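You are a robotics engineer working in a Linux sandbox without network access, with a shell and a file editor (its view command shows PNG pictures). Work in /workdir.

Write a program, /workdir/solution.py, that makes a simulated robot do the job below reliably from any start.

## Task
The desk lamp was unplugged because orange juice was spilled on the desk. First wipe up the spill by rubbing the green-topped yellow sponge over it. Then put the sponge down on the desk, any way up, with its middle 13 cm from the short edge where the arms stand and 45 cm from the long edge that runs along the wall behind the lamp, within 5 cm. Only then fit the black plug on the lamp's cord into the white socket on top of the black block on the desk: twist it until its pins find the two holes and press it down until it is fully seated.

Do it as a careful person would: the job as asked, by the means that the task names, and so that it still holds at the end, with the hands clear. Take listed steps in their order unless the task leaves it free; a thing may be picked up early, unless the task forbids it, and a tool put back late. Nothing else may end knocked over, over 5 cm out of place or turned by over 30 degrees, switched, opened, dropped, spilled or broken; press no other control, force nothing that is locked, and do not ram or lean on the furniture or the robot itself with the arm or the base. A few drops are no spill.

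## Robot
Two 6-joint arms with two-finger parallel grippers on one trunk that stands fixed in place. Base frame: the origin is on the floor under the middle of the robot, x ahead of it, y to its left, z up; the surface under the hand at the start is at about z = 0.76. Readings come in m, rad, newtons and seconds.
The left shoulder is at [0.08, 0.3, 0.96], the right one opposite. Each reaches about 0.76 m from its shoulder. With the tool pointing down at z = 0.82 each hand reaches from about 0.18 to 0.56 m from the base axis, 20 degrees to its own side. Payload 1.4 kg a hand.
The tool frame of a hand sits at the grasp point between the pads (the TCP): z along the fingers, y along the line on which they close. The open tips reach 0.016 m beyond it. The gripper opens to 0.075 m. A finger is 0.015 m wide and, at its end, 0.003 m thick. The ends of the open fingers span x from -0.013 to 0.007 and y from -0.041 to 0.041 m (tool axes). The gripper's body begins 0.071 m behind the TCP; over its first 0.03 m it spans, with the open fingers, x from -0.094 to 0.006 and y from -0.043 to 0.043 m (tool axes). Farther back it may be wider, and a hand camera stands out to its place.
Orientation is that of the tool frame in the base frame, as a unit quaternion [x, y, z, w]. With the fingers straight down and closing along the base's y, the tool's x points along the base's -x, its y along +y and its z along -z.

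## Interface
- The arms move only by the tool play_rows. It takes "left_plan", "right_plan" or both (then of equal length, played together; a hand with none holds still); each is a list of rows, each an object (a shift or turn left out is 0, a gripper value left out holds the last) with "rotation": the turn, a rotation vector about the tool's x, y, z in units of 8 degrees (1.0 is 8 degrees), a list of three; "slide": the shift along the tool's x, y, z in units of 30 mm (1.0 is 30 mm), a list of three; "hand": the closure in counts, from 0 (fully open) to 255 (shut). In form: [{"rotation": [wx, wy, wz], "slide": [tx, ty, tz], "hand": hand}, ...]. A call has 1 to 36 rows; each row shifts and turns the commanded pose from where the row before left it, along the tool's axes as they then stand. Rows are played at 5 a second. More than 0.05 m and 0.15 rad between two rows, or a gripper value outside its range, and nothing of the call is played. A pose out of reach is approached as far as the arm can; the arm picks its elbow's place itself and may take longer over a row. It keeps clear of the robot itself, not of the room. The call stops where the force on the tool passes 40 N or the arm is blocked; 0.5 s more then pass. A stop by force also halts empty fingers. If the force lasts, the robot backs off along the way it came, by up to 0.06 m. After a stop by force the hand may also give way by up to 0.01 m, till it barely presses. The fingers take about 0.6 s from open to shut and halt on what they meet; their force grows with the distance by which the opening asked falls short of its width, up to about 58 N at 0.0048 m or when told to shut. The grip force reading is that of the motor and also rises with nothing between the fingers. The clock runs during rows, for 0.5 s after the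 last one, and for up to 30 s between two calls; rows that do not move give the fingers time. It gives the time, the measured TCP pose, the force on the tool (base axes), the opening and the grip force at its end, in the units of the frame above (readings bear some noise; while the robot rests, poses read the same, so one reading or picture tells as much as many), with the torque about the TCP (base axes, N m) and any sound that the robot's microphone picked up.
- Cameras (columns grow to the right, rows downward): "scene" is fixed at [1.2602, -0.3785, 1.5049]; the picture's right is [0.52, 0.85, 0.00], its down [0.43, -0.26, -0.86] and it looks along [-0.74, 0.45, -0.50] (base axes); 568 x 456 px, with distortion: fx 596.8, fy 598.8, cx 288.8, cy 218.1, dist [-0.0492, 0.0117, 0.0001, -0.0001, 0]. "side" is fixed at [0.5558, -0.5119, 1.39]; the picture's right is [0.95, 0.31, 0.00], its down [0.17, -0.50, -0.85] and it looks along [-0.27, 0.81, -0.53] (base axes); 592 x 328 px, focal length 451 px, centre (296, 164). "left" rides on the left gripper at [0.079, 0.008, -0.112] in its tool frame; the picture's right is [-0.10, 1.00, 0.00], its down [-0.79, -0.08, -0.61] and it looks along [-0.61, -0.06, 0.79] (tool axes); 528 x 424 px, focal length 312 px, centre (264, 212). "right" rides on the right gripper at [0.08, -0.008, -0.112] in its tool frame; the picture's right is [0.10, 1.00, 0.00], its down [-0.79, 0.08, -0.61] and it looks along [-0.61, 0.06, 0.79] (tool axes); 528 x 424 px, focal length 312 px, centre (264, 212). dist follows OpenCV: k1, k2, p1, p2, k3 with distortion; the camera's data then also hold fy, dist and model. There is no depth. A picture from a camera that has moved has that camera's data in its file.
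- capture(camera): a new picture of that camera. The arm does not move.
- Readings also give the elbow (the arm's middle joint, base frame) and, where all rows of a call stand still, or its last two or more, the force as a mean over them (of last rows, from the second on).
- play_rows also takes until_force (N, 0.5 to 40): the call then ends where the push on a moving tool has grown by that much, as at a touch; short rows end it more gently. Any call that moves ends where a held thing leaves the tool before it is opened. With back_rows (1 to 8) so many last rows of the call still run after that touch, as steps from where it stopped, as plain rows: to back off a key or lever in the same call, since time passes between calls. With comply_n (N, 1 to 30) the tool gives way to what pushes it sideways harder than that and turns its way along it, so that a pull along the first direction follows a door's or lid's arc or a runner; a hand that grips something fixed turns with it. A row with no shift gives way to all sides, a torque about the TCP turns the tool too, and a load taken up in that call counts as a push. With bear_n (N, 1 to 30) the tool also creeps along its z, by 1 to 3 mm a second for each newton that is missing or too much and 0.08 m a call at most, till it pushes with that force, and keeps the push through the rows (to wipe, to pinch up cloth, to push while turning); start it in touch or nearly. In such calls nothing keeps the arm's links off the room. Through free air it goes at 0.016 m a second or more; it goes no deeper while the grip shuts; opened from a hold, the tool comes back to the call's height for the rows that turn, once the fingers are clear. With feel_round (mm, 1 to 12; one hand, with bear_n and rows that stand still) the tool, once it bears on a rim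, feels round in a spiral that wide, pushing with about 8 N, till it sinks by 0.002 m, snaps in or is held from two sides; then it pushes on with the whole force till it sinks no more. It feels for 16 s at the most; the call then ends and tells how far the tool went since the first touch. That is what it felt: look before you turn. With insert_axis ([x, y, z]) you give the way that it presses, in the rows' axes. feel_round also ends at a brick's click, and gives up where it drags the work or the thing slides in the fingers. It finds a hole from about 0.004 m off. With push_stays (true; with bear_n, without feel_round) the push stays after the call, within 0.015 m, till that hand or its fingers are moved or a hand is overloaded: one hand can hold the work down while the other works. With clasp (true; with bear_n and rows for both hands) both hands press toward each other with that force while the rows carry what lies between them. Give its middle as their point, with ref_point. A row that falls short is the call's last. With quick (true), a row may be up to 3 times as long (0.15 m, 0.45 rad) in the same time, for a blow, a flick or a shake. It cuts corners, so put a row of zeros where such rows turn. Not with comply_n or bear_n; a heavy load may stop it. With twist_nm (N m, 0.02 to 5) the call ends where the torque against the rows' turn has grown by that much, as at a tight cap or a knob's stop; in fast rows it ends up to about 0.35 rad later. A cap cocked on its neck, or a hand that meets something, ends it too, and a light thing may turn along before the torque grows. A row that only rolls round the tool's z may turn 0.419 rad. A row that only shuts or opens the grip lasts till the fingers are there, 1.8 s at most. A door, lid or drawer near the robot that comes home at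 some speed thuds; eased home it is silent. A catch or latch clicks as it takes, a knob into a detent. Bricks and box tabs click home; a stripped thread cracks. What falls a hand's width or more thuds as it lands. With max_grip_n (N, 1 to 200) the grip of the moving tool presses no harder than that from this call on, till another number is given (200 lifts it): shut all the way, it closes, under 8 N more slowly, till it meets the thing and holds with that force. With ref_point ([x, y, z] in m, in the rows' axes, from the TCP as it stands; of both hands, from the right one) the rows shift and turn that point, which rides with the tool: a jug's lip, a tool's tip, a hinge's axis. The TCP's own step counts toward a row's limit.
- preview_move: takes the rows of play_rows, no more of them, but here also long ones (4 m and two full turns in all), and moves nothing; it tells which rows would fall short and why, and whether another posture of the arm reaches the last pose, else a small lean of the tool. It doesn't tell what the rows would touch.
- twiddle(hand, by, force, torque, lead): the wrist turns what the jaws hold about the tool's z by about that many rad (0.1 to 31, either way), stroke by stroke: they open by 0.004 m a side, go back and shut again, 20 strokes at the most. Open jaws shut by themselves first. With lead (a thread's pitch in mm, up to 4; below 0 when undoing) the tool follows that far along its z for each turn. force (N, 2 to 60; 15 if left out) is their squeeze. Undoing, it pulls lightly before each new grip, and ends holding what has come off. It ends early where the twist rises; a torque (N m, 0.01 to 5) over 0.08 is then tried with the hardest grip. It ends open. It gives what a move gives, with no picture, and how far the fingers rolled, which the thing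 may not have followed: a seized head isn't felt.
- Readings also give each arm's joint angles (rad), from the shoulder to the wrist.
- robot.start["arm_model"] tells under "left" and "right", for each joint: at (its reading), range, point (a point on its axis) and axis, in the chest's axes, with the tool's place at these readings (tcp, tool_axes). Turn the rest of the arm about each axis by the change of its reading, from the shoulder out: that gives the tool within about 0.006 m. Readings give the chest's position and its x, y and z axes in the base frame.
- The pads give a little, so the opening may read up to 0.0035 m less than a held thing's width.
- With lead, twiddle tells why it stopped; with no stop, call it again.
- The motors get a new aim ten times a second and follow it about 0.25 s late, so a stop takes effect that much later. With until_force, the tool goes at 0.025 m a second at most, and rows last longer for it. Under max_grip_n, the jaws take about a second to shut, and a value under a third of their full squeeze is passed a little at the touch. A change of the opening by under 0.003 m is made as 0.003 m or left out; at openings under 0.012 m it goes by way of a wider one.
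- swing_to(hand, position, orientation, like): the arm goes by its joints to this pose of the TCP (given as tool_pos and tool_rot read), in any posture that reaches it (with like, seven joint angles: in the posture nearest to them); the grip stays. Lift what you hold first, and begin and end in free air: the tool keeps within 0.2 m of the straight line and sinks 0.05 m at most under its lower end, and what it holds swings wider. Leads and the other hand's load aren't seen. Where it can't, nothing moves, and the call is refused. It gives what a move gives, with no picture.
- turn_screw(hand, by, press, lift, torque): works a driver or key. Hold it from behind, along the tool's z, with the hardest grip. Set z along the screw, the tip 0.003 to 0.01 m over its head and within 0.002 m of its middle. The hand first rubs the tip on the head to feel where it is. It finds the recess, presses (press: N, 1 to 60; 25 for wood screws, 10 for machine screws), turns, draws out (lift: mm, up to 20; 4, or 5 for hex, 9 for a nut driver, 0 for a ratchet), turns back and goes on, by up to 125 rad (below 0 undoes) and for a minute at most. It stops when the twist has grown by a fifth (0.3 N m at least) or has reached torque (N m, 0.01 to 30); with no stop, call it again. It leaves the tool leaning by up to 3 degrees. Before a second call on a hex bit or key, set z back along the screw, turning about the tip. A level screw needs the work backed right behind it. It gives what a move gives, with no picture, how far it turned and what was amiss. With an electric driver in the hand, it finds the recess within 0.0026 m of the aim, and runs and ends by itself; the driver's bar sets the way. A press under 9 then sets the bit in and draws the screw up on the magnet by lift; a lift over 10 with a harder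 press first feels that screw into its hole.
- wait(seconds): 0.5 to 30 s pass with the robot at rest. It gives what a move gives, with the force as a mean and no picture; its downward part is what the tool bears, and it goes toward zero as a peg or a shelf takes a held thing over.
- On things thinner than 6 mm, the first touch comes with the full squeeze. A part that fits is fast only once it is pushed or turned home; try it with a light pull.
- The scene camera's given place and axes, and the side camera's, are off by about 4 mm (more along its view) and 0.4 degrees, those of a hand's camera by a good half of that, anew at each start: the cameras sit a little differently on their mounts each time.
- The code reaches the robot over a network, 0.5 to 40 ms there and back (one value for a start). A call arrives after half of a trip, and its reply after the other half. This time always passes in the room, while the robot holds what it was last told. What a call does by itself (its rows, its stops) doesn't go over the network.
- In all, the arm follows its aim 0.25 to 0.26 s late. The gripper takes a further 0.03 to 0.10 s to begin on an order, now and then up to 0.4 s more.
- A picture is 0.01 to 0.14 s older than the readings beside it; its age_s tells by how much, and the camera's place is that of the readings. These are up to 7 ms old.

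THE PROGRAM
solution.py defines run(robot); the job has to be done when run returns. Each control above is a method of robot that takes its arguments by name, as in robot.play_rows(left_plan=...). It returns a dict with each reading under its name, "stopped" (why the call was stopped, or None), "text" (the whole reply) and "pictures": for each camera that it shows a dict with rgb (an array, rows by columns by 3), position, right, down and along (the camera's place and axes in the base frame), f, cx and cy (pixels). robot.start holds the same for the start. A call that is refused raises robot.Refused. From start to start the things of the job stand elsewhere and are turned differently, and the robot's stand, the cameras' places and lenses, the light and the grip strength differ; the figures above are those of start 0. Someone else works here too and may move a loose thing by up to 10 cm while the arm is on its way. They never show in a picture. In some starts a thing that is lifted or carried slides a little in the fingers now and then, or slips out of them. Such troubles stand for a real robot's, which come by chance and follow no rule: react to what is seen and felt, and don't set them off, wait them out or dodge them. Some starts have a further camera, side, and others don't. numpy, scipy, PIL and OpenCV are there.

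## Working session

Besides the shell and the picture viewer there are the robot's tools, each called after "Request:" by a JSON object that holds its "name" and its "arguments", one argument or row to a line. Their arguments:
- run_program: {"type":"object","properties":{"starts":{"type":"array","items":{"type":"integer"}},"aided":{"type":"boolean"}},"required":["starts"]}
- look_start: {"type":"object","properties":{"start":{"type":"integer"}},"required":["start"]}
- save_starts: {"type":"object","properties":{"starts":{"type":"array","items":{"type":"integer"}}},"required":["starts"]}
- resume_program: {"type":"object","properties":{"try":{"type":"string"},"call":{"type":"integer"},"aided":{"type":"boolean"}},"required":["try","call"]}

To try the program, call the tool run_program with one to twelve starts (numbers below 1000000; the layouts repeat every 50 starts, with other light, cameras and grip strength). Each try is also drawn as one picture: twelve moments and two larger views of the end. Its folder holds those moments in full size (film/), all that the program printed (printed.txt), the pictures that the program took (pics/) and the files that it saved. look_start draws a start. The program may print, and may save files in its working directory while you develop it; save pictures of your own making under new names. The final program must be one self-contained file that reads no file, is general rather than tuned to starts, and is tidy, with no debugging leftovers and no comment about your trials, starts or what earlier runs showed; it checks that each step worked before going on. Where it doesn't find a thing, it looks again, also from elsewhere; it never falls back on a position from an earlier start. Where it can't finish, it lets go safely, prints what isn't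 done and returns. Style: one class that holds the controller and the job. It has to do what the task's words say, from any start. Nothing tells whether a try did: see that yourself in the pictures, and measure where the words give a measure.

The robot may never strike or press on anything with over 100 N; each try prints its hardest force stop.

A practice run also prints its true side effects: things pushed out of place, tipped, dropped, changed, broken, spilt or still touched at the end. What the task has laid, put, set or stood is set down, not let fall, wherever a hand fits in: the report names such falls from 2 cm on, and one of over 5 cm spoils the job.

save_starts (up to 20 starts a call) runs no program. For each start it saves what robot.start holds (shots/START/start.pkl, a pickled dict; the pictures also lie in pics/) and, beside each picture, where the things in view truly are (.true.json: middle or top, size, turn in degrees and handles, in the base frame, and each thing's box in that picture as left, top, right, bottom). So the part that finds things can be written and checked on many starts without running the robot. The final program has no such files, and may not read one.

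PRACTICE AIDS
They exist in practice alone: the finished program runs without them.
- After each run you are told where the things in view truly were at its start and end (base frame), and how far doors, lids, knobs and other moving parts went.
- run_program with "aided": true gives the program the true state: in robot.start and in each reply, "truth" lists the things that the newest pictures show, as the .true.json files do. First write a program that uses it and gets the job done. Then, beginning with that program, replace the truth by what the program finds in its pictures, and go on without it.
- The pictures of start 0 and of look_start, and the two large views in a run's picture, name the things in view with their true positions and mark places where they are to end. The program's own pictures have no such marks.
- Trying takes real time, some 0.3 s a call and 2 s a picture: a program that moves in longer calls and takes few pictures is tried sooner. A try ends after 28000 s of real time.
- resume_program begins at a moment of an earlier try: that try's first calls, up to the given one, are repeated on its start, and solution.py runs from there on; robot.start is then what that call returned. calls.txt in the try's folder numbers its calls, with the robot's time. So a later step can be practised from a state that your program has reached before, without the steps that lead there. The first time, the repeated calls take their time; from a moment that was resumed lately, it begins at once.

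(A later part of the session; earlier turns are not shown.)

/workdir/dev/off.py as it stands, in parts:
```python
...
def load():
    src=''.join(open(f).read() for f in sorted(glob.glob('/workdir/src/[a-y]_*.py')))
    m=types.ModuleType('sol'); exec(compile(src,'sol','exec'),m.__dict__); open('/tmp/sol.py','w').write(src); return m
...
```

```bash
cd /workdir && cat src/s_fit.py src/t_job.py
```

```text
    # --------------------------------------------------------- fitting the plug

    def hover(self, hold, holes, axes, height, within):
        """Hold the plug with its pins so high above the holes, coming from above."""
        aside = 0.008 * heading(self.radial(holes) - np.pi / 2)
        p, tool = self.carrying(hold, holes + (PIN_LENGTH + height) * UP, axes)
        return self.approach(p, tool, [0.015 * UP, 0.015 * UP + aside, 0.015 * UP], within)

    def sight(self, hold):
        """Picture the held plug over the socket; give its seat in the hand and the middle of the socket."""
        view = self.look()
        seen = fit_held_plug([view], hold, [0.0])
        if np.linalg.norm(tips_of(seen) - tips_of(hold)) > 0.0035 and seen.match > 0.4:
            hold = seen
        self.plug = self.held(hold)
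        socket = view.p[2] > SOCKET_Z + 0.03 and track_socket(mask_plug(view, self.plug.face, self.plug.axes), self.socket, self.desk_azimuth)
        return hold, socket.middle if socket and np.linalg.norm(socket.middle - self.socket) < 0.007 else self.socket

    def twist_down(self, hold, force, twist):
        """Bear straight down on the plug, and twist it to and fro."""
        (p, axes), point = self.read_pose(), middle_of(hold)
        turns = [rot(UP * twist * share) @ axes for share in (0, 1, -1, 1, -1, 0, 0)]
        return self.follow([self.bearing((p + (axes - turned) @ point, turned), point, -force * UP) for turned in turns], 0.015, 0.05)

    def seek_holes(self, hold, axes):
        """Set the pins down on the socket, here and there, until they sink in; give the plug's seat in the hand, or None."""
        self.lead, plate = np.zeros(6), -1.0
        if not self.carry_plug(hold, *self.carrying(hold, self.socket + 0.045 * UP, axes)):
            return None
        self.hover(hold, self.socket, axes, 0.012, 0.002)
        hold, holes = self.sight(hold)
        frame = rot(UP * azimuth_of(self.pose()[1][:, 2]))
        for along, across, turn in SEARCH_PATTERN:
            if self.state["stopped"] or not self.holding():
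                return None
            if not self.hover(hold, holes + frame @ [along, across, 0.0], rot(UP * turn) @ axes, 0.005, 0.001):
                continue
            self.follow([(self.aim[self.side][0] - 0.0075 * UP, self.aim[self.side][1])] * 2, 0.004)
            self.twist_down(hold, 6.0, 0.08)
            level = tips_of(self.held(hold))[2] - holes[2]
            if level < max(-0.0035, plate - 0.0015):
                self.twist_down(hold, 12.0, 0.04)
            plate = max(plate, level)
            self.bear(middle_of(hold), -2.0 * UP)
            hold, _ = self.sight(hold)
            off = tips_of(self.plug) - holes
            if self.holding() and off[2] < -0.004 and np.linalg.norm(off[:2]) < 0.02:
                return hold
        return None

    def stroke(self, hold, force):
        """Press the plug down once; the slant makes up for the arm's flexing."""
        for push in (*STEADY_PUSHES, force):
            if self.holding():
                self.bear(middle_of(hold), push * (0.15 * heading(self.radial(self.socket)) - UP), quick=push == force)

    def press_home(self, hold):
        """Press the plug down, harder with each stroke until it snaps in, and then once more."""
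        for force in STROKES:
            self.stroke(hold, force)
            if self.snapped:
                return self.stroke(hold, force)

    def improve_hold(self, plug, hold, grasp):
        """Measure how the plug sits in the hand, and regrip it while that gives a better hold for the socket; None if it is lost."""
        hold = self.inspect_plug(hold, NEAR_ROLLS)
        for _ in range(3):
            merit = hold and self.socket_attitude(as_grasps(hold, grasp))[0]
            if hold is None or merit > 0.4:
                break
            grasps = all_round(as_grasps(hold, grasp))
            merits, stands = self.regrip_merit(plug, grasps, self.fitting_merit(grasps))
            if merits.max() < max(merit, -0.8):
                break
            plug, grasp = stands[merits.argmax()], pick(grasps, merits.argmax())
            expected = self.regrip(hold, plug, grasp)
            hold = expected and self.inspect_plug(expected, ALL_ROLLS)
            if hold:
                plug = moved_plug(plug, 0.0, UP * rotvec(expected.axes.T @ hold.axes)[2])
        return hold

    def fit_held(self, hold, grasp):
        """Put the plug that is in the hand into the socket; tell whether its pins went in."""
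        for attempt in range(2):
            hold = self.inspect_plug(hold, ALL_ROLLS) if attempt else hold
            merit, axes = self.socket_attitude(as_grasps(hold, grasp)) if hold else (-1.0, None)
            seated = merit > -0.5 and self.seek_holes(hold, axes)
            if seated and grasp.deep:
                self.press_home(seated)
            if seated or merit <= -0.5 or not self.holding():
                break
        return bool(seated)

    def leave_plug(self, grasp):
        self.let_go(grasp.opening + 0.008, self.way_off(self.pose()[1]))

    def press_again(self, plug, lean):
        """Take the plug that stands in the socket by its neck and press it home."""
        grasps = plug_grasps(NECK_LEANS, (), 10)
        aside = abs(wrap(azimuth_of((plug.axes @ grasps.axes)[..., 1]) - np.pi / 2 - self.radial(self.socket)))
        grasp = pick(grasps, (self.pick_merit(plug, grasps) - 0.5 * aside - 0.8 * abs(grasps.lean - lean)).argmax())
        hold = self.take_plug(plug, grasp)
        if hold:
            self.twist_down(hold, 12.0, 0.03)
            self.press_home(hold)
            self.leave_plug(grasp)

    def bring_plug(self, grasps, fitting):
        """Take the plug to the socket, or else to a pose from which that is easier."""
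        plug = self.find_plug()
        regripped = self.regrip_merit(plug, grasps, fitting)[0].reshape(-1, 72).max(1).repeat(72)
        fitting = np.maximum(fitting, regripped - 0.3 * grasps.axes[:, 0, 1] ** 8)
        best, merit = self.plan_plug(plug, grasps, fitting)
        grasp, place = pick(grasps, best), None
        if merit < 0.3:
            shift = self.plan_shift(self.better_places(plug, grasps, fitting), *self.shift_holds(plug))
            if shift[0] > merit + 0.15:
                merit, grasp, place = shift
        if merit < -1.5:
            raise GiveUp("the plug lies where the hand cannot take it")
        hold = self.take_plug(plug, grasp)
        if hold is None:
            return
        if place is None:
            hold = self.improve_hold(plug, hold, grasp)
            if hold is None or self.fit_held(hold, grasp) or not self.holding():
                return self.leave_plug(grasp)
            places = self.better_places(plug, grasps, fitting) + [
                Record(**vars(put_plug(stood_up(self.plug), spot, 0.0)), merit=-0.8) for spot, _, _ in self.cord_spots(plug, [0.0])[1]]
            place = self.plan_shift(places, as_grasps(hold, grasp), np.ones(1))[2]
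        self.places_tried.append(place)
        self.set_plug_down(hold, *self.carrying(hold, place.face, place.axes))
        self.let_go(grasp.opening)

    def plug_in(self):
        """Fit the plug into the socket, until it is heard to snap in and the pictures show no gap under it."""
        grasps = plug_grasps(NECK_LEANS[NECK_LEANS <= 85], range(25, 71, 5), 5)
        fitting = self.fitting_merit(grasps)
        if fitting.max() < -0.2:
            raise GiveUp("the socket is out of reach")
        leans = [0.6, 0.75, 0.5, 0.9]
        entered = None
        for _ in range(16):
            if entered:
                self.press_again(entered, leans.pop(0))
            else:
                self.snapped = False
                self.bring_plug(grasps, fitting)
            entered = np.linalg.norm((self.plug.face - self.socket)[:2]) < 0.05 and self.plug_in_socket()
            if entered and self.snapped and entered.gap < 0.003:
                return
            if entered and not leans:
                break
        raise GiveUp("the plug did not snap home" if entered else "the plug is not in the socket")

    # --------------------------------------------------------------- whole job

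    def survey(self):
        """Find the socket, which also calibrates the arm, and then the other things of the job."""
        views = list(self.first_views.values())
        sponge = sponge_candidates(views)[0][0]
        sockets = sorted((place for place, _ in socket_candidates(views)), key=lambda place: np.linalg.norm(place - sponge) > 0.45)
        self.choose_arm(sockets[0])
        self.find_socket(sockets)
        self.align_cameras()
        self.find_sponge(sponge)
        self.find_corner()
        self.map_desk()
        self.plug_home = middle_of(self.find_plug())

    def withdraw(self):
        """Lower whatever is still in the hand until it rests, let go of it, and draw the arm back."""
        if self.holding():
            p, axes = self.pose()
            self.move(np.r_[p[:2], DESK_Z + 0.02], axes, step=0.005, until_force=8)
        if self.shut:
            self.let_go()
        self.park()

    def run(self):
        steps = [("look the desk over", self.survey), ("wipe up the spill and put the sponge away", self.clean_up),
                 ("fit the plug", self.plug_in)]
        try:
            while steps:
                steps[0][1]()
                steps.pop(0)
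            print("The job is done.")
        except (GiveUp, self.robot.Refused) as trouble:
            print(f"Not done: {'; '.join(name for name, _ in steps)} ({trouble}).")
        self.withdraw()
```

```bash
cd /workdir && cat src/q_plan.py src/r_plug.py
```

```text
    # ------------------------------------------------------ planning for the plug

    def pick_merit(self, plug, grasps):
        """For each grasp, how well the hand can take the plug so; 1 is with room to spare, below 0 it cannot."""
        p, axes = tool_at(plug.face, plug.axes, grasps)
        before = p - APPROACH * axes[..., 2]
        way = np.stack([p, before, before + 0.04 * UP])
        merit = np.minimum(self.margin(np.stack([p, before, p + 0.04 * UP]), axes).min(0) / 0.18, 1.0)
        for opening in np.unique(grasps.opening):
            same = (grasps.opening == opening) & (merit > -1)
            merit[same] = np.minimum(merit[same], self.clearance(way[:, same], axes[same], opening).min(0) / 0.01)
        return merit - np.minimum(cord_pinch(p, axes, plug.cord) / 0.05, 0.6)

    @staticmethod
    def way_off(axes):
        """The step that takes the open fingers off the upright plug and out from under its cord."""
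        return 0.012 * UP - 0.028 * unit(axes[..., 2] * [1, 1, 0])

    def socket_merit(self, grasps, attitude):
        """For each grasp, how well the hand can fit the plug in this attitude; with some it only goes half in."""
        gap = np.outer(np.where(grasps.deep, 0.0, 0.011), UP)
        p, axes = tool_at(self.socket + gap, attitude, grasps)
        reach = self.margin(np.stack([p, p + 0.045 * UP - gap]), axes).min(0) / 0.18
        room = np.minimum(self.clearance(p, axes, 0.036) + 0.006 * ~grasps.deep, self.wall_room(p + self.way_off(axes), axes) + 0.006)
        aside = abs(wrap(azimuth_of(axes[..., 1]) - np.pi / 2 - self.radial(self.socket)))
        return np.minimum(np.minimum(reach, room / 0.006), 1.0) - 0.08 * aside

    def socket_attitudes(self, turn=0.0):
        """The attitudes in which the plug can be set into the holes, each with its cost: upright is best, a slight tilt reaches farther."""
        across = heading(self.radial(self.socket) + np.pi / 2)
        return [(rot(-tilt * across) @ rot(UP * (self.desk_azimuth + flip + turn)), 3.0 * tilt)
                for flip, tilt in product((0.0, np.pi), (0.0, 0.07, 0.14, 0.21))]

    def fitting_merit(self, grasps):
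        """For each grasp, how well the hand can fit the plug, also if that sits a little turned in the fingers."""
        merits = np.array([[self.socket_merit(grasps, axes) - cost for axes, cost in self.socket_attitudes(turn)]
                           for turn in (0.0, -0.15, 0.15)]).max(1)
        return np.minimum(merits[0], 0.7 * merits[0] + 0.3 * np.maximum(merits.min(0), -1.0))

    def socket_attitude(self, grasp):
        """The merit of fitting the plug with this grasp, and its attitude for that."""
        return max(((self.socket_merit(grasp, axes)[0] - cost, axes) for axes, cost in self.socket_attitudes()),
                   key=lambda option: option[0])

    def plan_plug(self, plug, grasps, fitting):
        """The best of these grasps both for taking the plug and for fitting it, and its merit."""
        taking = self.pick_merit(plug, grasps)
        merit = (np.minimum(taking, fitting) + 0.1 * (taking + fitting - 2)
                 - 0.25 * abs(grasps.lean - 0.9) - 0.1 * ~grasps.deep)
        return merit.argmax(), merit.max()

    def cord_spots(self, plug, stretches):
        """The azimuth in which the cord runs to the lamp, and free spots within its reach with its swing and stretch."""
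        lamp = self.socket + rot(UP * self.desk_azimuth) @ LAMP_FROM_SOCKET
        run, slack = azimuth_of(lamp - middle_of(plug)), np.linalg.norm((lamp - self.plug_home)[:2])
        spots = [(np.r_[(lamp - (slack + stretch) * heading(run + swing))[:2], DESK_Z + 0.02], swing, stretch)
                 for swing, stretch in product((0.0, -0.12, -0.24, -0.36, 0.12), stretches)]
        return run, [spot for spot in spots if self.room_distance(spot[0]) > 0.04] or spots[:1]

    def regrip_merit(self, plug, grasps, fitting):
        """For each grasp, how well the hand gets to it by letting the plug turn in loose fingers, and where the plug stands for that.

        The fingers keep it from falling over as long as they run along its pins.
        """
        spots = self.cord_spots(plug, (0.0, 0.03, 0.06))[1]
        stands = [put_plug(stood_up(plug), spot, swing) for spot, swing, _ in spots]
        merits = np.array([np.minimum(self.pick_merit(stand, grasps), fitting) - 0.3 * abs(swing) - 4.0 * stretch
                           for stand, (_, swing, stretch) in zip(stands, spots)])
        return merits.max(0) - 0.3 * grasps.axes[:, 0, 1] ** 2 - 0.2, [stands[k] for k in merits.argmax(0)]

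    def better_places(self, plug, grasps, fitting):
        """Poses in which the plug could be put down, each with the merit of going on from where it comes to rest.

        The springy cord lets it stand, or lie to the right or left of the cord's run, and undoes most of any other turn.
        """
        run, spots = self.cord_spots(plug, (0.0, 0.04))
        tipped = {tilt: moved_plug(stood_up(plug), 0.0, -np.radians(tilt) * heading(run)) for tilt in ENDINGS}
        rests, aside = [tipped[-90], tipped[0], tipped[90]], plug.axes[:, 2] @ heading(run + np.pi / 2)
        if abs(aside) > 0.5:
            rests[2 * int(aside > 0)] = plug
        good, turns, places = np.nonzero(fitting > 0.2)[0][::3], np.radians(np.arange(-75, 76, 25)), []
        for spot, swing, stretch in spots:
            merits = np.clip([[self.plan_plug(put_plug(rest, spot, swing + 0.3 * turn), pick(grasps, good), fitting[good])[1]
                               for turn in turns] for rest in rests], -0.6, 1.0)
            merits = (merits + minimum_filter1d(merits, 3, mode="nearest")) / 2
            merits[1] = (merits[0] + merits[2]) / 2 if stretch else merits[1]
            for (tilt, chances), k in product(ENDINGS.items(), range(len(turns))):
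                place = put_plug(tipped[tilt], spot, swing + turns[k])
                repeats = sum(np.exp(-np.square(np.r_[(place.face - old.face) / 0.06, rotvec(place.axes @ old.axes.T) / 0.7]).sum())
                              for old in self.places_tried)
                place.merit = chances @ merits[:, k] - 0.15 * abs(turns[k]) - 0.3 * abs(swing) - 2.0 * stretch - 0.3 * repeats
                places.append(place)
        return places

    def plan_shift(self, places, holds, taking):
        """The best of these holds for moving the plug, the place to move it to, and the merit of the plan."""
        plans = []
        for place in places:
            ease = np.minimum(taking, self.pick_merit(Record(face=place.face, axes=place.axes, cord=place.face[None]), holds))
            ease -= 0.1 * abs(np.sin(holds.lean) - 0.8)
            merit = min(ease.max() + 0.15, 0.75) + 3 * min(ease.max() - 0.15, 0.0) + place.merit - 0.75
            plans.append((merit, pick(holds, ease.argmax()), place))
        return max(plans, key=lambda plan: plan[0])

    def shift_holds(self, plug):
        """The holds, of any slant, by which the plug is best taken off the desk, and their merits."""
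        holds = plug_grasps(NECK_LEANS, range(-110, 111, 10), 6)
        taking = self.pick_merit(plug, holds)
        keep = np.argsort(-taking)[:400:2]
        return pick(holds, keep), taking[keep]

    # --------------------------------------------------------- finding the plug

    def measure_plug(self, guess, floor):
        """Picture a place from several sides and fit the plug that rests there; None if there is none."""
        views, raised, plug = [], floor > DESK_Z, None
        for swing, lean, height in ((-40, 20, 0.92), (40, 20, 0.92), (0, 45, 0.9), (-35, 50, 0.89), (35, 50, 0.89)):
            views += filter(None, [self.look_from(guess, swing, lean, height + 0.02 * raised)])
            if len(views) < 2:
                continue
            if not raised:
                points = level_grid([guess[0], guess[1], floor], 0.05, 0.003)
                guess = plug_candidates([*map(self.over_desk, views)], points, self.room_distance(points + 0.02 * UP) > 0.004, 1)[0][0]
            starts = search_plug(views, guess, 0.036 if raised else 0.015, floor) + [plug] * (plug is not None)
            fits = [fit_plug(views, start, [0.01] * 3 + [0.3] * 3 + [0.0004], play=0.0012) for start in starts]
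            plug = max(fits, key=lambda fit: fit.match)
            roll_plug(views, plug, lambda pins: -abs(pins[:, 2]))
            resting = abs(plug.face[2] - floor - rest_height(plug.axes)) < 0.008
            if len(views) >= 3 and (plug.match < 0.42 or plug.match > 0.62 and plug.sure > 0.4 and resting):
                break
        if len(views) < 2 or plug.match < 0.5:
            return None
        plug.cord = trace_cord(views, plug, self.desk_axes()[0])
        return plug

    def over_desk(self, view):
        """The part of a view that has the desk behind it, and not the socket."""
        along, across = self.desk_axes()
        pixels = np.moveaxis(np.indices(view.clear.shape)[::-1], 0, -1)[::4, ::4] + 1.5
        points = on_plane(view, pixels, DESK_Z) - self.corner
        keep = (points @ along > 0.003) & (points @ across < -0.003)
        for z in (DESK_Z, SOCKET_Z - 0.01):
            keep &= self.block_distance(on_plane(view, pixels, z)) > 0.002
        return Record(**{**vars(view), "clear": view.clear * cv2.resize(keep.astype(np.float32), view.clear.shape[::-1])})

    def plug_spots(self, views):
        """Places on the desk where the views show something like the plug, best first."""
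        along, across = self.desk_axes()
        points = level_grid(self.corner + 0.3 * (along - across), 0.29, 0.004, self.desk_azimuth)
        allowed = (self.room_distance(points + 0.02 * UP) > 0.004) & (np.linalg.norm(points - self.socket, axis=-1) < 0.36)
        parts = [self.over_desk(view) for view in views]
        spots = plug_candidates(parts, points, allowed, 5)
        spots += [(spot, value - 0.15) for spot, value in plug_candidates(parts[:1], points, allowed, 3)
                  if min(np.linalg.norm(spot - other) for other, _ in spots) > 0.012]
        spots = [(spot, value + 0.15 * search_plug(views[:1], spot, 0.015, DESK_Z)[0].score) for spot, value in spots]
        return sorted(spots, key=lambda spot: -spot[1])

    def plug_guesses(self):
        """Places where the plug may rest, each with the height of what it rests on."""
        along, across = self.desk_axes()
        if self.plug is not None and self.block_distance(middle_of(self.plug) * [1, 1, 0] + DESK_Z * UP) > 0.01:
            yield np.r_[middle_of(self.plug)[:2], DESK_Z + 0.026], DESK_Z
        for swing, target in ((0, -0.14 * across), (35, -0.04 * across), (-35, -0.2 * across)):
            views = [*filter(None, [self.look_from(self.socket - 0.05 * along + target, swing, 0, 0.99)]), *self.fresh_views()]
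            white, weight = gather(views, level_grid(self.socket, 0.036, 0.002, self.desk_azimuth), whiteness)
            if white.sum() < 0.8 * weight.sum() and self.plug is not None:
                yield self.socket + 0.02 * UP, SOCKET_Z
            for guess, _ in self.plug_spots(views)[:2]:
                yield guess, DESK_Z

    def find_plug(self):
        for guess, floor in self.plug_guesses():
            plug = self.measure_plug(guess, floor)
            if plug:
                self.plug = plug
                return plug
        raise GiveUp("the plug was not found")

    def plug_in_socket(self):
        """The plug if it stands in the socket, with the gap that is left under its face; else None."""
        views = [*filter(None, (self.look_from(self.socket + 0.01 * UP, swing, 60, 0.87) for swing in (25, -10)))]
        seen = [*filter(None, (measure_gap(view, self.socket, self.desk_azimuth) for view in views))]
        if not seen:
            return None
        plug = max(seen, key=lambda plug: plug.match)
        plug.gap, plug.faces = np.mean([each.gap for each in seen]), [plug.face] * len(views)
        plug.cord = trace_cord(views, plug, self.desk_axes()[0])
        return plug if plug.match > 0.42 and plug.gap < PIN_LENGTH - 0.003 else None

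    # ---------------------------------------------------------- moving the plug

    def refit_plug(self, plug, span):
        """The plug's pose by one more picture from close by, or None if it is no longer there."""
        view = self.look()
        shifts = [np.zeros(3)] + [span * sign * view.axes[:, k] for k in (0, 1) for sign in (-1, 1)]
        fits = [fit_plug([view], moved_plug(plug, shift), [0.002] * 3 + [0.03] * 3 + [0.0001], expected=plug) for shift in shifts]
        fit = max(fits, key=lambda fit: fit.score)
        if fit.match > 0.4:
            return Record(**{**vars(plug), **vars(fit)})
        body = project(view, plug.face + np.outer(np.linspace(0.004, 0.034, 8), plug.axes[:, 2]))
        return plug if sample(wood_of(view), body).mean() < 0.2 else None

    def take_plug(self, plug, grasp):
        """Close the fingers on the plug; give its pose in the tool's frame, or None."""
        p, axes = tool_at(plug.face, plug.axes, grasp)
        self.travel(p - APPROACH * axes[:, 2], axes, opening=grasp.opening, within=0.004)
        self.lead, back = np.zeros(6), -0.012 * axes[:, 2]
        for short in (0.02, 0.0, 0.0, None):
            plug = self.refit_plug(plug, 0.003)
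            if plug is None:
                break
            p, axes = tool_at(plug.face, plug.axes, grasp)
            if np.linalg.norm((p - self.pose()[0]) @ axes / [0.002, 0.004, 0.003]) < (3 if short is None else 1):
                self.grip(0.0, max_grip_n=200)
                if abs(self.opening() - grasp.width) > 0.005:
                    break
                p, axes = self.pose()
                hold = Record(face=(plug.face - p) @ axes, axes=axes.T @ plug.axes, swell=0.4 * plug.swell)
                return moved_plug(hold, -middle_of(hold) * [0, 1, 0])
            if short is None or not self.approach(p - short * axes[:, 2], axes, [back], 0.002) and self.state["stopped"]:
                break
        self.let_go(grasp.opening)
        return None

    @staticmethod
    def carrying(hold, face, axes):
        """Where the tool has to be for the plug that it holds to have this pose."""
        tool = axes @ hold.axes.T
        return face - tool @ hold.face, tool

    def held(self, hold):
        """The pose of the plug in the hand, in the base frame."""
        p, axes = self.pose()
        return Record(face=p + axes @ hold.face, axes=axes @ hold.axes)

    def carry_plug(self, hold, p, axes):
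        """Take the plug to a pose of the tool, no higher than need be; tell whether it is still in the hand."""
        arrived = self.travel(p, axes, DESK_Z + 0.06, PLUG_BALLS, step=0.02) and self.rest(1)
        self.plug = self.held(hold)
        return arrived and self.holding()

    def inspect_plug(self, hold, rolls):
        """Measure how the plug sits in the hand, with the bare desk behind it; None if it is lost."""
        along, across = self.desk_axes()
        p = self.socket - 0.06 * along - 0.13 * across + 0.03 * UP
        leans = np.radians(np.arange(0, 61, 5))
        axes = leaning(self.radial(p), leans)
        axes = axes[np.minimum(self.margin(p, axes), 0.2).argmax()]
        if not self.carry_plug(hold, p, axes):
            return None
        view = self.look()
        return Record(**vars(fit_held_plug([view], hold, rolls)), view=view)

    def set_plug_down(self, hold, p, axes):
        """Lower the held plug onto the desk, with the tool at this pose; tell whether it is still in the hand."""
        if self.carry_plug(hold, p + 0.015 * UP, axes):
            self.lead = np.zeros(6)
            self.approach(p + 0.004 * UP, axes, [0.011 * UP], 0.003)
            self.follow([(self.aim[self.side][0] - 0.006 * UP, self.aim[self.side][1])] * 2, 0.004)
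            self.plug = self.held(hold)
        return self.holding()

    def regrip(self, hold, stand, grasp):
        """Stand the plug up and loosen the fingers, so that its cord turns it in them; give its likely new seat, or None."""
        if not self.set_plug_down(hold, *tool_at(stand.face, stand.axes, grasp)):
            return None
        self.bear(np.zeros(3), -UP)
        self.play([self.aim[self.side]], grasp.width + 0.008)
        self.grip(0.0)
        seat = Record(face=-grasp.p @ grasp.axes, axes=grasp.axes.T, swell=hold.swell)
        return seat if abs(self.opening() - grasp.width) < 0.005 else None
```

```bash
cd /workdir && cat dev/devtools.py dev/full.py dev/rep.py dev/build.sh dev/ed.py; cat /tmp/t60.py /tmp/t61.py; ls runs | tail -20
```

```text
import pickle, time
np.set_printoptions(precision=1,suppress=True,linewidth=200,floatmode='fixed')
class Tap:
    """Records every reply, for offline replay."""
    def __init__(s,robot): s.robot=robot; s.start=robot.start; s.Refused=robot.Refused; s.log=[]; s.truth=robot.start.get('truth')
    def __getattr__(s,name):
        def call(**k):
            r=getattr(s.robot,name)(**k); s.log.append((name,k,r)); s.truth=r.get('truth') or s.truth
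            if r.get('stopped') or 'out of reach' in r['text'] or 'heard' in r['text']:
                s.say('  !',(r.get('stopped') or '')[:70],[l[:60] for l in r['text'].split('\n') if 'reach' in l or 'heard' in l])
            return r
        return call
    def say(s,*a):
        open('trace.txt','a').write('%3d '%len(s.log)+' '.join(str(x) for x in a)+'\n')
class Dev(LampJob):
    def __init__(s,robot): super().__init__(Tap(robot)); s.say=s.robot.say
    def show(s,tag='',what='lamp plug'):
        r=s.state; k=s.side; p,R=s.pose(); t=s.thing(what)
        s.say(tag,'p',p*1000,'az %.0f lean %.0f'%(np.degrees(azimuth_of(R[:,1]))-90,np.degrees(np.arccos(-R[2,2]))),'F',r[k+'_wrist_force'],'w',r[k+'_grip_width'],t and (t['centre'],t.get('yaw'),t.get('tilt')))
    def thing(s,n):
        for t in s.robot.truth or []:
            if t['name']==n: return t
    def note(s,**k): s.robot.log.append(('note',k,s.state))
    def save(s): pickle.dump((s.robot.start,s.robot.log,dict(joint_error=s.joint_error,camera_error=s.camera_error,socket=s.socket,desk_azimuth=s.desk_azimuth,corner=s.corner,bulky=s.bulky,sponge=s.sponge)),open('log.pkl','wb'))
def prep(d):
    V=list(d.first_views.values()); sp=sponge_candidates(V)[0][0]
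    C=[c for c,_ in socket_candidates(V) if np.linalg.norm(c-sp)<0.45]
    d.choose_arm(C[0]); d.find_socket(C); d.find_sponge(sp); d.find_corner(); d.map_desk()
def resumed(robot,run,upto):
    """Dev only: a job object with the calibration and commanded poses of an earlier run."""
    start,log,cal=pickle.load(open('/workdir/runs/%s/log.pkl'%run,'rb'))
    now=robot.start
    class R:
        def __init__(s): s.start=start; s.Refused=robot.Refused
        def __getattr__(s,n): return getattr(robot,n)
    d=Dev(R()); vars(d).update(cal); d.notes=[]; n=0
    d.side=min(SIDES,key=lambda side:np.linalg.norm(d.socket-d.shoulder(side)))
    for name,k,r in log:
        if name=='note': d.notes.append(k); continue
        n+=1
        if n>upto: break
        if name=='play_rows':
            d.state=r
            for side in SIDES:
                p,A=d.aim[side]
                for row in k.get(side+'_plan',[]):
                    p,A=p+A@np.array(row['slide'])*0.03,A@rot(np.array(row['rotation'])*np.radians(8))
                d.aim[side]=(p,A)
                if side+'_plan' in k and (r['stopped'] or 'out of reach' in r['text']): d.aim[side]=d.read_pose(side)
    d.robot.truth=now.get('truth')
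    return d
class Full(Dev):
    def find_plug(s):
        p=super().find_plug(); t=s.thing('lamp plug'); a=p.axes
        s.say('plug',p.face*1000,'tilt %.0f pins %.0f match %.2f sure %.2f n%d'%(np.degrees(np.arccos(min(a[2,2],1))),np.degrees(azimuth_of(a[:,0]))%180,p.match,p.sure,len(p.faces)),t and (t['centre'],t.get('yaw'),t.get('tilt'))); return p
    def plan_shift(s,*a):
        r=super().plan_shift(*a); s.say('shift %.2f'%r[0],r[2].face*1000,'tilt %.0f'%np.degrees(np.arccos(min(r[2].axes[2,2],1)))); return r
    def take_plug(s,plug,g):
        s.say('take',g.neck,'%.0f'%np.degrees(g.lean),'merit %.2f'%s.pick_merit(plug,pick(g,np.newaxis))[0]); s.note(plug=vars(plug),grasp=vars(g))
        h=super().take_plug(plug,g); s.show('took' if h else 'MISSED'); 
        if h: s.note(hold=vars(h))
        return h
    def inspect_plug(s,hold,rolls):
        h=super().inspect_plug(hold,rolls)
        if h: s.say('inspect',(h.face-hold.face)*1000,np.degrees(rotvec(hold.axes.T@h.axes)),'%.2f'%h.match); s.note(hold={k:v for k,v in vars(h).items() if k!='view'})
        else: s.show('LOST')
        return h
    def sight(s,hold):
        r=super().sight(hold); s.show('sight off %s slip %d track %s'%((tips_of(s.plug)-s.socket)*1000,r[0] is not hold,(r[1]-s.socket)*1000 if r[1] is not s.socket else 0)); return r
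    def bear(s,point,force,*a,**k):
        r=super().bear(point,force,*a,**k)
        if -force[2]>14: s.say('  press %.0f'%-force[2],s.state[s.side+'_wrist_force'])
        return r
    def set_plug_down(s,*a): r=super().set_plug_down(*a); s.show('laid'); return r
    def regrip(s,hold,stand,g):
        r=super().regrip(hold,stand,g); s.show('regrip %s expect %.0f'%(bool(r),np.degrees(azimuth_of(stand.axes[:,0]))%180))
        if r: s.note(hold=vars(r))
        return r
    def socket_attitude(s,g):
        r=super().socket_attitude(g); s.say('attitude %.2f tilt %.0f'%(r[0],np.degrees(np.arccos(min(r[1][2,2],1))))); return r
    def plug_in_socket(s):
        p=super().plug_in_socket(); s.show('gap %s'%(p and '%.1f match %.2f'%(p.gap*1000,p.match))); return p
    def find_sponge(s,g):
        v=super().find_sponge(g); t=s.thing('sponge'); s.say('sponge',s.sponge.middle*1000,'%.0f'%np.degrees(s.sponge.yaw),t and (t['centre'],t.get('yaw'),t.get('tilt'))); return v
    def take_sponge(s,e):
        h=super().take_sponge(e); s.show('took sponge','sponge'); return h
    def wipe(s,*a):
        r=super().wipe(*a); s.show('wiped %s'%r,'sponge'); return r
    def put_sponge_down(s,h): super().put_sponge_down(h); s.show('put goal %s'%(s.sponge_goal()*1000),'sponge')
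    def look_for_juice(s,*a):
        j=super().look_for_juice(*a); s.say('juice %.1f cm2'%(len(j)*0.04),j.mean(0)*1000 if len(j) else ''); return j
    def clean_up(s):
        if not SKIP_WIPE: super().clean_up()
SKIP_WIPE=False
def run(robot):
    d=Full(robot)
    try: d.run()
    finally: d.save()
import sys,glob,re
# rep.py RUN [starts...] : compact traces
run=sys.argv[1]; want=sys.argv[2:]
for r in sorted(glob.glob(f'/workdir/runs/{run}_start*'),key=lambda r:int(r.split('start')[1])):
    n=r.split('start')[1]; L=open(r+'/trace.txt').read().split('\n') if glob.glob(r+'/trace.txt') else []
    if n in want:
        print('==',n); print('\n'.join(re.sub(r'\s+',' ',l).replace(', None','').replace('[ ','[')[:175] for l in L))
    elif not want:
        out=[]
        for l in L:
            w=l.split()
            if len(w)<2: continue
            k=w[1]
            if k=='!': out.append('snap' if 'snap' in l else 'thud' if 'thud' in l else '!reach' if 'reach' in l else '!blocked' if 'blocked' in l else '!force' if 'force' in l else '!'+l[-50:])
            elif k=='juice': out.append('J'+w[2])
            elif k=='wiped': out.append('W' if w[2]=='True' else 'wipe-lost')
            elif k=='plug': out.append('P(t%s m%s)'%(re.search(r'tilt (\S+)',l)[1],re.search(r'match (\S+)',l)[1]))
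            elif k=='take': out.append('take(%s%s %s)'%('' if w[2]=='True' else 'ring',w[3],w[5]))
            elif k=='sight': out.append('s(%s%s)'%(','.join('%.0f'%float(x) for x in re.search(r'off \[(.*?)\]',l)[1].split()),' slip' if 'slip 1' in l else ''))
            elif k=='regrip': out.append('RG'+w[2][0])
            elif k=='attitude': out.append('a'+w[2])
            elif k=='press': out.append('p'+w[2])
            elif k=='gap': out.append('gap'+w[2])
            elif k=='shift': out.append('shift'+w[2])
            elif k=='took' and w[2]=='sponge': out.append('S')
            elif k in('MISSED','LOST','laid','put','PIVOT'): out.append(k)
        print(n,':',' '.join(out),'| calls',L[-2].split()[0] if len(L)>1 else '')
#!/bin/bash
cd /workdir; cat src/[a-y]_*.py dev/devtools.py dev/$1.py > solution.py; python3 -m py_compile solution.py
def sub(f,a,b):
    s=open('/workdir/src/'+f).read(); assert s.count(a)==1,(f,a,s.count(a)); open('/workdir/src/'+f,'w').write(s.replace(a,b))
def cut(f,a,b,new):
    """Replace from the text a up to (not including) the text b."""
    s=open('/workdir/src/'+f).read(); i=s.index(a); j=s.index(b,i+1) if b else len(s); open('/workdir/src/'+f,'w').write(s[:i]+new+s[j:])
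import pickle,sys,numpy as np
np.set_printoptions(precision=1,suppress=True,linewidth=200,floatmode='fixed')
start,log,cal=pickle.load(open('/workdir/runs/%s/log.pkl'%sys.argv[1],'rb'))
a,b=int(sys.argv[2]),int(sys.argv[3])
for i,(name,k,r) in enumerate(log):
    if a<=i+1<=b and name=='play_rows':
        side='left' if 'left_plan' in k else 'right'
        t=[t for t in r.get('truth') or [] if t['name']=='lamp plug']
        print(i+1,len(k[side+'_plan']),{x:y for x,y in k.items() if 'plan' not in x},'t',r['time'],np.array(r[side+'_tool_pos'])*1000,r[side+'_wrist_force'],r[side+'_ft_torque'],t and (t[0]['centre'],t[0].get('tilt')),(r['stopped'] or '')[:300])
import sys; sys.path.insert(0,'/workdir/dev')
from off import *
np.set_printoptions(precision=3,suppress=True)
S=load(); d=rejob(S,sys.argv[1])
print([(v.call) for v in d.views])
ims=[]
for v in d.views[int(sys.argv[2]):int(sys.argv[3])]:
    ims.append(v.rgb[::-1,::-1])
show(ims,4,0.6,gamma=0.7)
042_start3
043_start3
044_start24
044_start25
044_start26
044_start27
044_start28
044_start33
044_start34
044_start35
044_start36
044_start38
044_start41
044_start42
045_start11
045_start22
045_start31
045_start43
045_start7
045_start8
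```

```bash
cd /workdir && python3 dev/rep.py 045 7 | tail -32; python3 dev/rep.py 045
```

```text
== 7
 19 sponge [548.4 -112.4 775.5] 182 ([0.547, -0.115, 0.776])
 36 plug [730.5 -303.2 777.4] tilt 1 pins 73 match 0.82 sure 0.50 n3 ([0.724, -0.306, 0.789], -112.0, 3)
 45 juice 20.4 cm2 [516.1 -194.7 760.0]
 54 took sponge p [546.3 -110.3 788.2] az 2 lean 25 F [-3.2, -0.5, 2.0] w 0.0403 ([0.549, -0.113, 0.777])
 62 wiped True p [516.8 -212.5 781.7] az 13 lean 23 F [-4.6, 3.5, 5.3] w 0.0378 ([0.518, -0.209, 0.776])
 66 put goal [376.3 -305.1 775.5] p [369.4 -303.9 787.3] az -1 lean 24 F [0.1, -0.1, 2.6] w 0.0376 ([0.372, -0.306, 0.778])
 74 sponge [372.3 -302.8 775.5] 179 ([0.372, -0.305, 0.776])
 82 juice 0.0 cm2 
 91 plug [729.9 -303.5 777.5] tilt 1 pins 74 match 0.83 sure 0.48 n3 ([0.724, -0.306, 0.789], -112.0, 3)
 91 take True 63 merit 1.00
105 took p [726.2 -298.7 813.8] az -41 lean 64 F [-8.0, -2.1, 1.3] w 0.0237 ([0.726, -0.306, 0.79], -110.0, 0)
110 inspect [-0.9 0.2 0.4] [6.1 -2.9 -1.9] 0.69
111 attitude 0.98 tilt 0
111 attitude 0.98 tilt 0
117 sight off [0.4 0.3 10.4] slip 0 track 0 p [780.8 -176.9 868.1] az 22 lean 70 F [-4.0, -1.2, 1.0] w 0.0239 ([0.783, -0.178, 0.844], -48.0, 2)
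124 sight off [1.8 0.0 -13.2] slip 0 track 0 p [781.5 -176.6 844.4] az 21 lean 70 F [8.0, 1.3, 2.2] w 0.0244 ([0.784, -0.177, 0.821], -45.0, 1)
125 press 15 [-1.3, -0.3, 14.9]
126 press 19 [-6.7, 0.6, 19.0]
127 ! stopped in row 2 (right hand): the arm was blocked; the commanded pose ['heard: snap']
127 press 28 [14.4, 2.0, 4.0]
128 press 15 [9.5, 0.9, 9.6]
129 ! stopped in row 3 (right hand): the arm was blocked; the commanded pose []
129 press 19 [-8.8, -1.0, 3.4]
130 ! stopped in row 2 (right hand): the force on the tool passed its limit []
130 press 28 [-15.8, -3.1, 5.3]
131 ! stopped in row 1 (right hand): the force on the tool passed its limit []
144 gap 1.0 match 0.74 p [713.0 -165.8 883.4] az -0 lean 62 F [0.3, -0.2, 2.1] w 0.075 ([0.785, -0.177, 0.816], -45.0, 1)

7 : P(t1 m0.82) J20.4 S W put J0.0 P(t1 m0.83) take(63 1.00) a0.98 a0.98 s(0,0,10) s(2,0,-13) p15 p19 snap p28 p15 !blocked p19 !force p28 !force gap1.0 | calls 144
8 : P(t3 m0.90) J30.4 S W put J0.0 P(t3 m0.88) shift-1.17 take(65 -0.07) a-13.26 a-13.26 shift-0.64 laid P(t69 m0.73) shift0.32 take(70 0.83) laid P(t71 m0.70) take(68 0.77) a0.76 a0.76 s(2,-0,12) s(1,1,0) s(1,1,0) s(1,0,-0) s(7,-0,-0) !reach s(1,1,0) s(1,-1,0) s(1,3,-0) !reach s(2,2,0) !reach s(3,2,-0) s(-2,1,0) s(-5,5,0 slip) s(5,-3,1 slip) s(-3,6,1 slip) s(7,-4,2 slip) s(-0,-2,1) !reach s(1,2,1) s(-1,2,0) s(5,-1,1) !reach s(-6,3,0 slip) s(3,3,1 slip) s(-3,6,1 slip) s(4,-1,1) s(3,-1,1) s(4,4,0) s(6,4,1) s(-3,4,0) s(-3,4,1) s(9,-3,0 slip) s(7,1,-0) s(-7,2,-0) s(-3,8,-4) !reach s(4,11,-8) p15 !blocked p19 !blocked p28 p15 !blocked p19 !force p34 p15 p19 !blocked p39 p15 p19 !blocked p43 gapNone P(t70 m0.65) shift-2.92 | calls 507
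11 : P(t1 m0.89) J42.8 S W put !reach J0.0 P(t1 m0.87) take(60 1.00) MISSED P(t90 m0.81) shift-3.33 take(63 -0.62) !reach !reach !reach !reach !reach MISSED P(t89 m0.81) shift-3.40 take(60 -0.56) !reach !reach !reach !reach !reach MISSED P(t89 m0.70) shift-3.60 take(63 -0.52) !reach !reach !reach !reach !reach MISSED P(t89 m0.79) shift-3.57 take(63 -0.56) !reach !reach !reach !reach MISSED P(t91 m0.73) shift-3.62 take(60 -0.63) !reach !reach !reach !reach MISSED P(t89 m0.82) shift-3.44 take(63 -0.49) !reach !reach !reach !reach !reach MISSED P(t90 m0.83) shift-3.63 take(60 -0.62) !reach !reach !reach !reach !reach MISSED P(t90 m0.73) shift-3.54 take(68 -0.57) !reach !reach !reach !reach !reach MISSED P(t89 m0.79) shift-3.25 take(65 -0.54) !reach !reach !reach !reach !reach MISSED P(t90 m0.68) shift-3.39 take(65 -0.58) !reach !reach !reach !reach MISSED P(t88 m0.80) shift-2.54 take(65 -0.37) !reach !reach !reach !reach !reach MISSED P(t88 m0.67) shift-3.14 take(60 -0.51) !reach !reach !reach !reach MISSED P(t89 m0.77) shift-3.39 take(63 -0.51) !reach !reach !reach !reach MISSED P(t90 m0.68) shift-3.45 take(63 -0.62) !reach !reach !reach !reach !reach !reach MISSED P(t89 m0.82) shift-3.34 take(60 -0.56) !reach !reach !reach !reach !reach MISSED | calls 646
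22 : P(t1 m0.89) J42.5 S W put J0.0 P(t1 m0.88) take(63 0.72) MISSED P(t100 m0.64) shift-4.35 | calls 144
31 : P(t89 m0.84) J21.9 S W put !reach J0.0 P(t89 m0.85) take(55 0.46) a-0.23 laid RGF P(t89 m0.87) shift0.48 take(ring-40 1.00) !hand): the held thing left the tool; the comman [] laid P(t89 m0.90) shift0.36 take(ring-70 0.78) laid P(t49 m0.85) take(55 1.00) a0.98 a0.98 s(-2,-1,12) s(-2,-2,-13) p15 p19 !blocked p28 p15 snap p19 !blocked p34 p15 p19 !blocked p34 gap0.5 | calls 257
43 : P(t88 m0.84) J43.0 S W put J0.0 P(t89 m0.84) shift0.09 take(ring110 0.58) laid P(t90 m0.86) shift0.34 take(90 0.74) laid P(t89 m0.79) take(50 0.78) !reach MISSED P(t89 m0.80) shift-0.46 take(55 0.07) MISSED P(t96 m0.75) shift-1.17 take(63 -0.04) MISSED P(t102 m0.72) shift-1.42 take(65 -0.13) !reach MISSED P(t89 m0.75) shift0.13 take(55 0.24) MISSED P(t96 m0.79) shift0.04 take(60 0.26) MISSED P(t100 m0.77) shift-0.27 take(60 0.23) MISSED P(t90 m0.78) take(55 0.45) MISSED P(t88 m0.74) take(55 0.56) a-11.82 laid RGT a0.98 a0.98 s(0,-0,12) s(-1,1,-10) p15 p19 !blocked p28 p15 !blocked p19 !force p34 p15 p19 !blocked p39 !force p15 !blocked p19 !force p43 gap4.5 take(50 1.00) p15 p19 snap p28 p15 p19 !blocked p28 gap0.8 | calls 522
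```

```bash
cd /workdir && python3 /tmp/t60.py 045_start7 122 136; cat runs/045_start7/printed.txt; cat > /tmp/t70.py <<'E'
import pickle,sys,numpy as np
start,log,cal=pickle.load(open('/workdir/runs/%s/log.pkl'%sys.argv[1],'rb'))
a,b=int(sys.argv[2]),int(sys.argv[3])
np.set_printoptions(precision=2,suppress=True,linewidth=200)
for i,(name,k,r) in enumerate(log):
    if a<=i+1<=b and name=='play_rows':
        side='left' if 'left_plan' in k else 'right'
        print(i+1,{x:y for x,y in k.items() if 'plan' not in x},'t',r['time'],'q',r[side+'_joint angles'],r[side+'_wrist_force'],(r['stopped'] or '')[:60])
        rows=k[side+'_plan']
        if len(rows)<5:
            for row in rows: print('     ',np.array(row['slide'])*30,np.array(row['rotation'])*8,row.get('hand'))
        else: print('     n',len(rows),np.sum([row['slide'] for row in rows],0)*30,np.sum([row['rotation'] for row in rows],0)*8)
E
python3 /tmp/t70.py 045_start7 123 133
```

```text
122 15 {} t 144.2 [ 776.9 -181.0  831.9] [-2.9, -0.1, 12.4] [-0.05, -0.11, 0.1] ([0.784, -0.177, 0.821], 1) 
123 7 {'quick': False} t 146.1 [ 779.7 -179.4  838.1] [8.0, 1.3, 2.2] [-0.11, 0.13, 0.08] ([0.784, -0.177, 0.821], 1) 
125 7 {'quick': False} t 148.3 [ 776.9 -180.1  830.4] [-1.3, -0.3, 14.9] [0.02, 0.02, -0.01] ([0.785, -0.177, 0.82], 0) 
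126 4 {'quick': False} t 149.6 [ 775.5 -180.1  825.7] [-6.7, 0.6, 19.0] [0.01, -0.29, 0.01] ([0.785, -0.177, 0.82], 0) 
127 2 {'quick': True} t 151.1 [ 773.3 -181.0  822.9] [14.4, 2.0, 4.0] [0.33, 0.29, 0.33] ([0.784, -0.177, 0.816], 2) stopped in row 2 (right hand): the arm was blocked; the commanded pose is now the measured one
128 9 {'quick': False} t 153.4 [ 774.4 -179.3  823.4] [9.5, 0.9, 9.6] [0.3, -0.21, 0.02] ([0.785, -0.177, 0.816], 1) 
129 3 {'quick': False} t 155.0 [ 778.6 -180.0  831.2] [-8.8, -1.0, 3.4] [-0.09, -0.04, -0.07] ([0.784, -0.177, 0.816], 1) stopped in row 3 (right hand): the arm was blocked; the commanded pose is now the measured one
130 4 {'quick': True} t 155.8 [ 764.9 -182.6  827.6] [-15.8, -3.1, 5.3] [0.01, -0.38, 0.03] ([0.785, -0.177, 0.816], 2) stopped in row 2 (right hand): the force on the tool passed its limit at 146 N (the readings are from after the stop); the commanded pose is now the measured one
131 2 {'quick': False} t 156.4 [ 764.3 -182.7  828.9] [-2.2, -1.5, 1.2] [-0.02, -0.02, 0.05] ([0.785, -0.177, 0.816], 1) stopped in row 1 (right hand): the force on the tool passed its limit at 40 N (the readings are from after the stop); the commanded pose is now the measured one
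132 3 {} t 157.9 [ 756.7 -166.1  828.3] [-16.1, -1.6, 5.1] [-0.12, -0.5, -0.38] ([0.785, -0.177, 0.816], 2) 
133 4 {} t 159.3 [ 730.9 -173.2  828.3] [7.2, 1.6, -3.0] [-0.02, 0.04, -0.01] ([0.785, -0.177, 0.816], 1) 
134 2 {} t 160.2 [ 731.2 -174.3  884.1] [0.1, -0.2, -1.1] [0.05, -0.09, -0.03] ([0.785, -0.177, 0.816], 1) 
135 1 {} t 160.9 [ 731.2 -174.0  884.0] [4.6, 0.6, -2.2] [0.06, -0.04, 0.03] ([0.785, -0.177, 0.816], 1) 
136 3 {} t 162.3 [ 719.4 -213.2  902.4] [0.4, 0.1, 1.6] [-0.03, 0.01, -0.06] ([0.785, -0.177, 0.816], 1) 
The job is done.
123 {'quick': False} t 146.1 q [0.12, 1.353, 0.0, 0.661, -0.066, 1.346, -0.099] [8.0, 1.3, 2.2] 
     n 7 [-126.04   -7.14  -12.9 ] [  1.38 -19.25  -4.45]
125 {'quick': False} t 148.3 q [0.12, 1.367, 0.0, 0.635, -0.023, 1.347, -0.099] [-1.3, -0.3, 14.9] 
     n 7 [158.63  10.68  12.99] [-1.23 22.86  4.78]
126 {'quick': False} t 149.6 q [0.122, 1.382, 0.0, 0.611, 0.009, 1.349, -0.099] [-6.7, 0.6, 19.0] 
      [17.82  0.72  2.48] [-0.07  2.86  0.53] None
      [17.65  0.68  2.68] [-0.07  2.86  0.52] None
      [17.47  0.65  2.88] [-0.07  2.86  0.5 ] None
      [0. 0. 0.] [-0.  0.  0.] None
127 {'quick': True} t 151.1 q [0.126, 1.316, 0.0, 0.819, -0.208, 1.375, -0.099] [14.4, 2.0, 4.0] stopped in row 2 (right hand): the arm was blocked; the comm
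      [105.93   6.1   10.5 ] [-0.77 16.99  3.05] None
      [0. 0. 0.] [-0.  0.  0.] None
128 {'quick': False} t 153.4 q [0.129, 1.318, 0.0, 0.827, -0.237, 1.377, -0.099] [9.5, 0.9, 9.6] 
     n 9 [195.01  15.33   5.28] [-1.7  28.34  5.35]
129 {'quick': False} t 155.0 q [0.131, 1.306, 0.0, 0.904, -0.398, 1.391, -0.096] [-8.8, -1.0, 3.4] stopped in row 3 (right hand): the arm was blocked; the comm
      [25.52  2.21  3.54] [-0.17  3.47  0.58] None
      [25.29  2.1   3.86] [-0.17  3.47  0.56] None
      [0. 0. 0.] [ 0.  0. -0.] None
130 {'quick': True} t 155.8 q [0.126, 1.244, 0.0, 1.014, -0.408, 1.377, -0.098] [-15.8, -3.1, 5.3] stopped in row 2 (right hand): the force on the tool passed 
      [109.91  18.49 -51.6 ] [-1.3  18.79  3.21] None
      [121.47  12.68 -12.94] [-1.3  18.79  3.21] None
      [119.63   5.7   27.18] [-1.3  18.79  3.21] None
      [0. 0. 0.] [-0.  0.  0.] None
131 {'quick': False} t 156.4 q [0.122, 1.241, 0.0, 1.009, -0.389, 1.36, -0.098] [-2.2, -1.5, 1.2] stopped in row 1 (right hand): the force on the tool passed 
      [13.86  1.44 -1.04] [-0.15  2.01  0.4 ] None
      [0. 0. 0.] [0. 0. 0.] None
132 {} t 157.9 q [0.136, 1.227, 0.0, 1.023, -0.372, 1.319, -0.082] [-16.1, -1.6, 5.1] 
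      [0. 0. 0.] [0. 0. 0.] 85
      [0. 0. 0.] [0. 0. 0.] 85
      [0. 0. 0.] [0. 0. 0.] 85
133 {} t 159.3 q [0.134, 1.112, 0.0, 1.253, -0.475, 1.33, -0.086] [7.2, 1.6, -3.0] 
      [-0.86  4.55 -7.9 ] [-0.83  0.2   0.21] None
      [-0.82  4.66 -7.83] [-0.83  0.2   0.21] None
      [-0.77  4.78 -7.77] [-0.83  0.2   0.21] None
      [-0.73  4.9  -7.7 ] [-0.83  0.2   0.21] None
```

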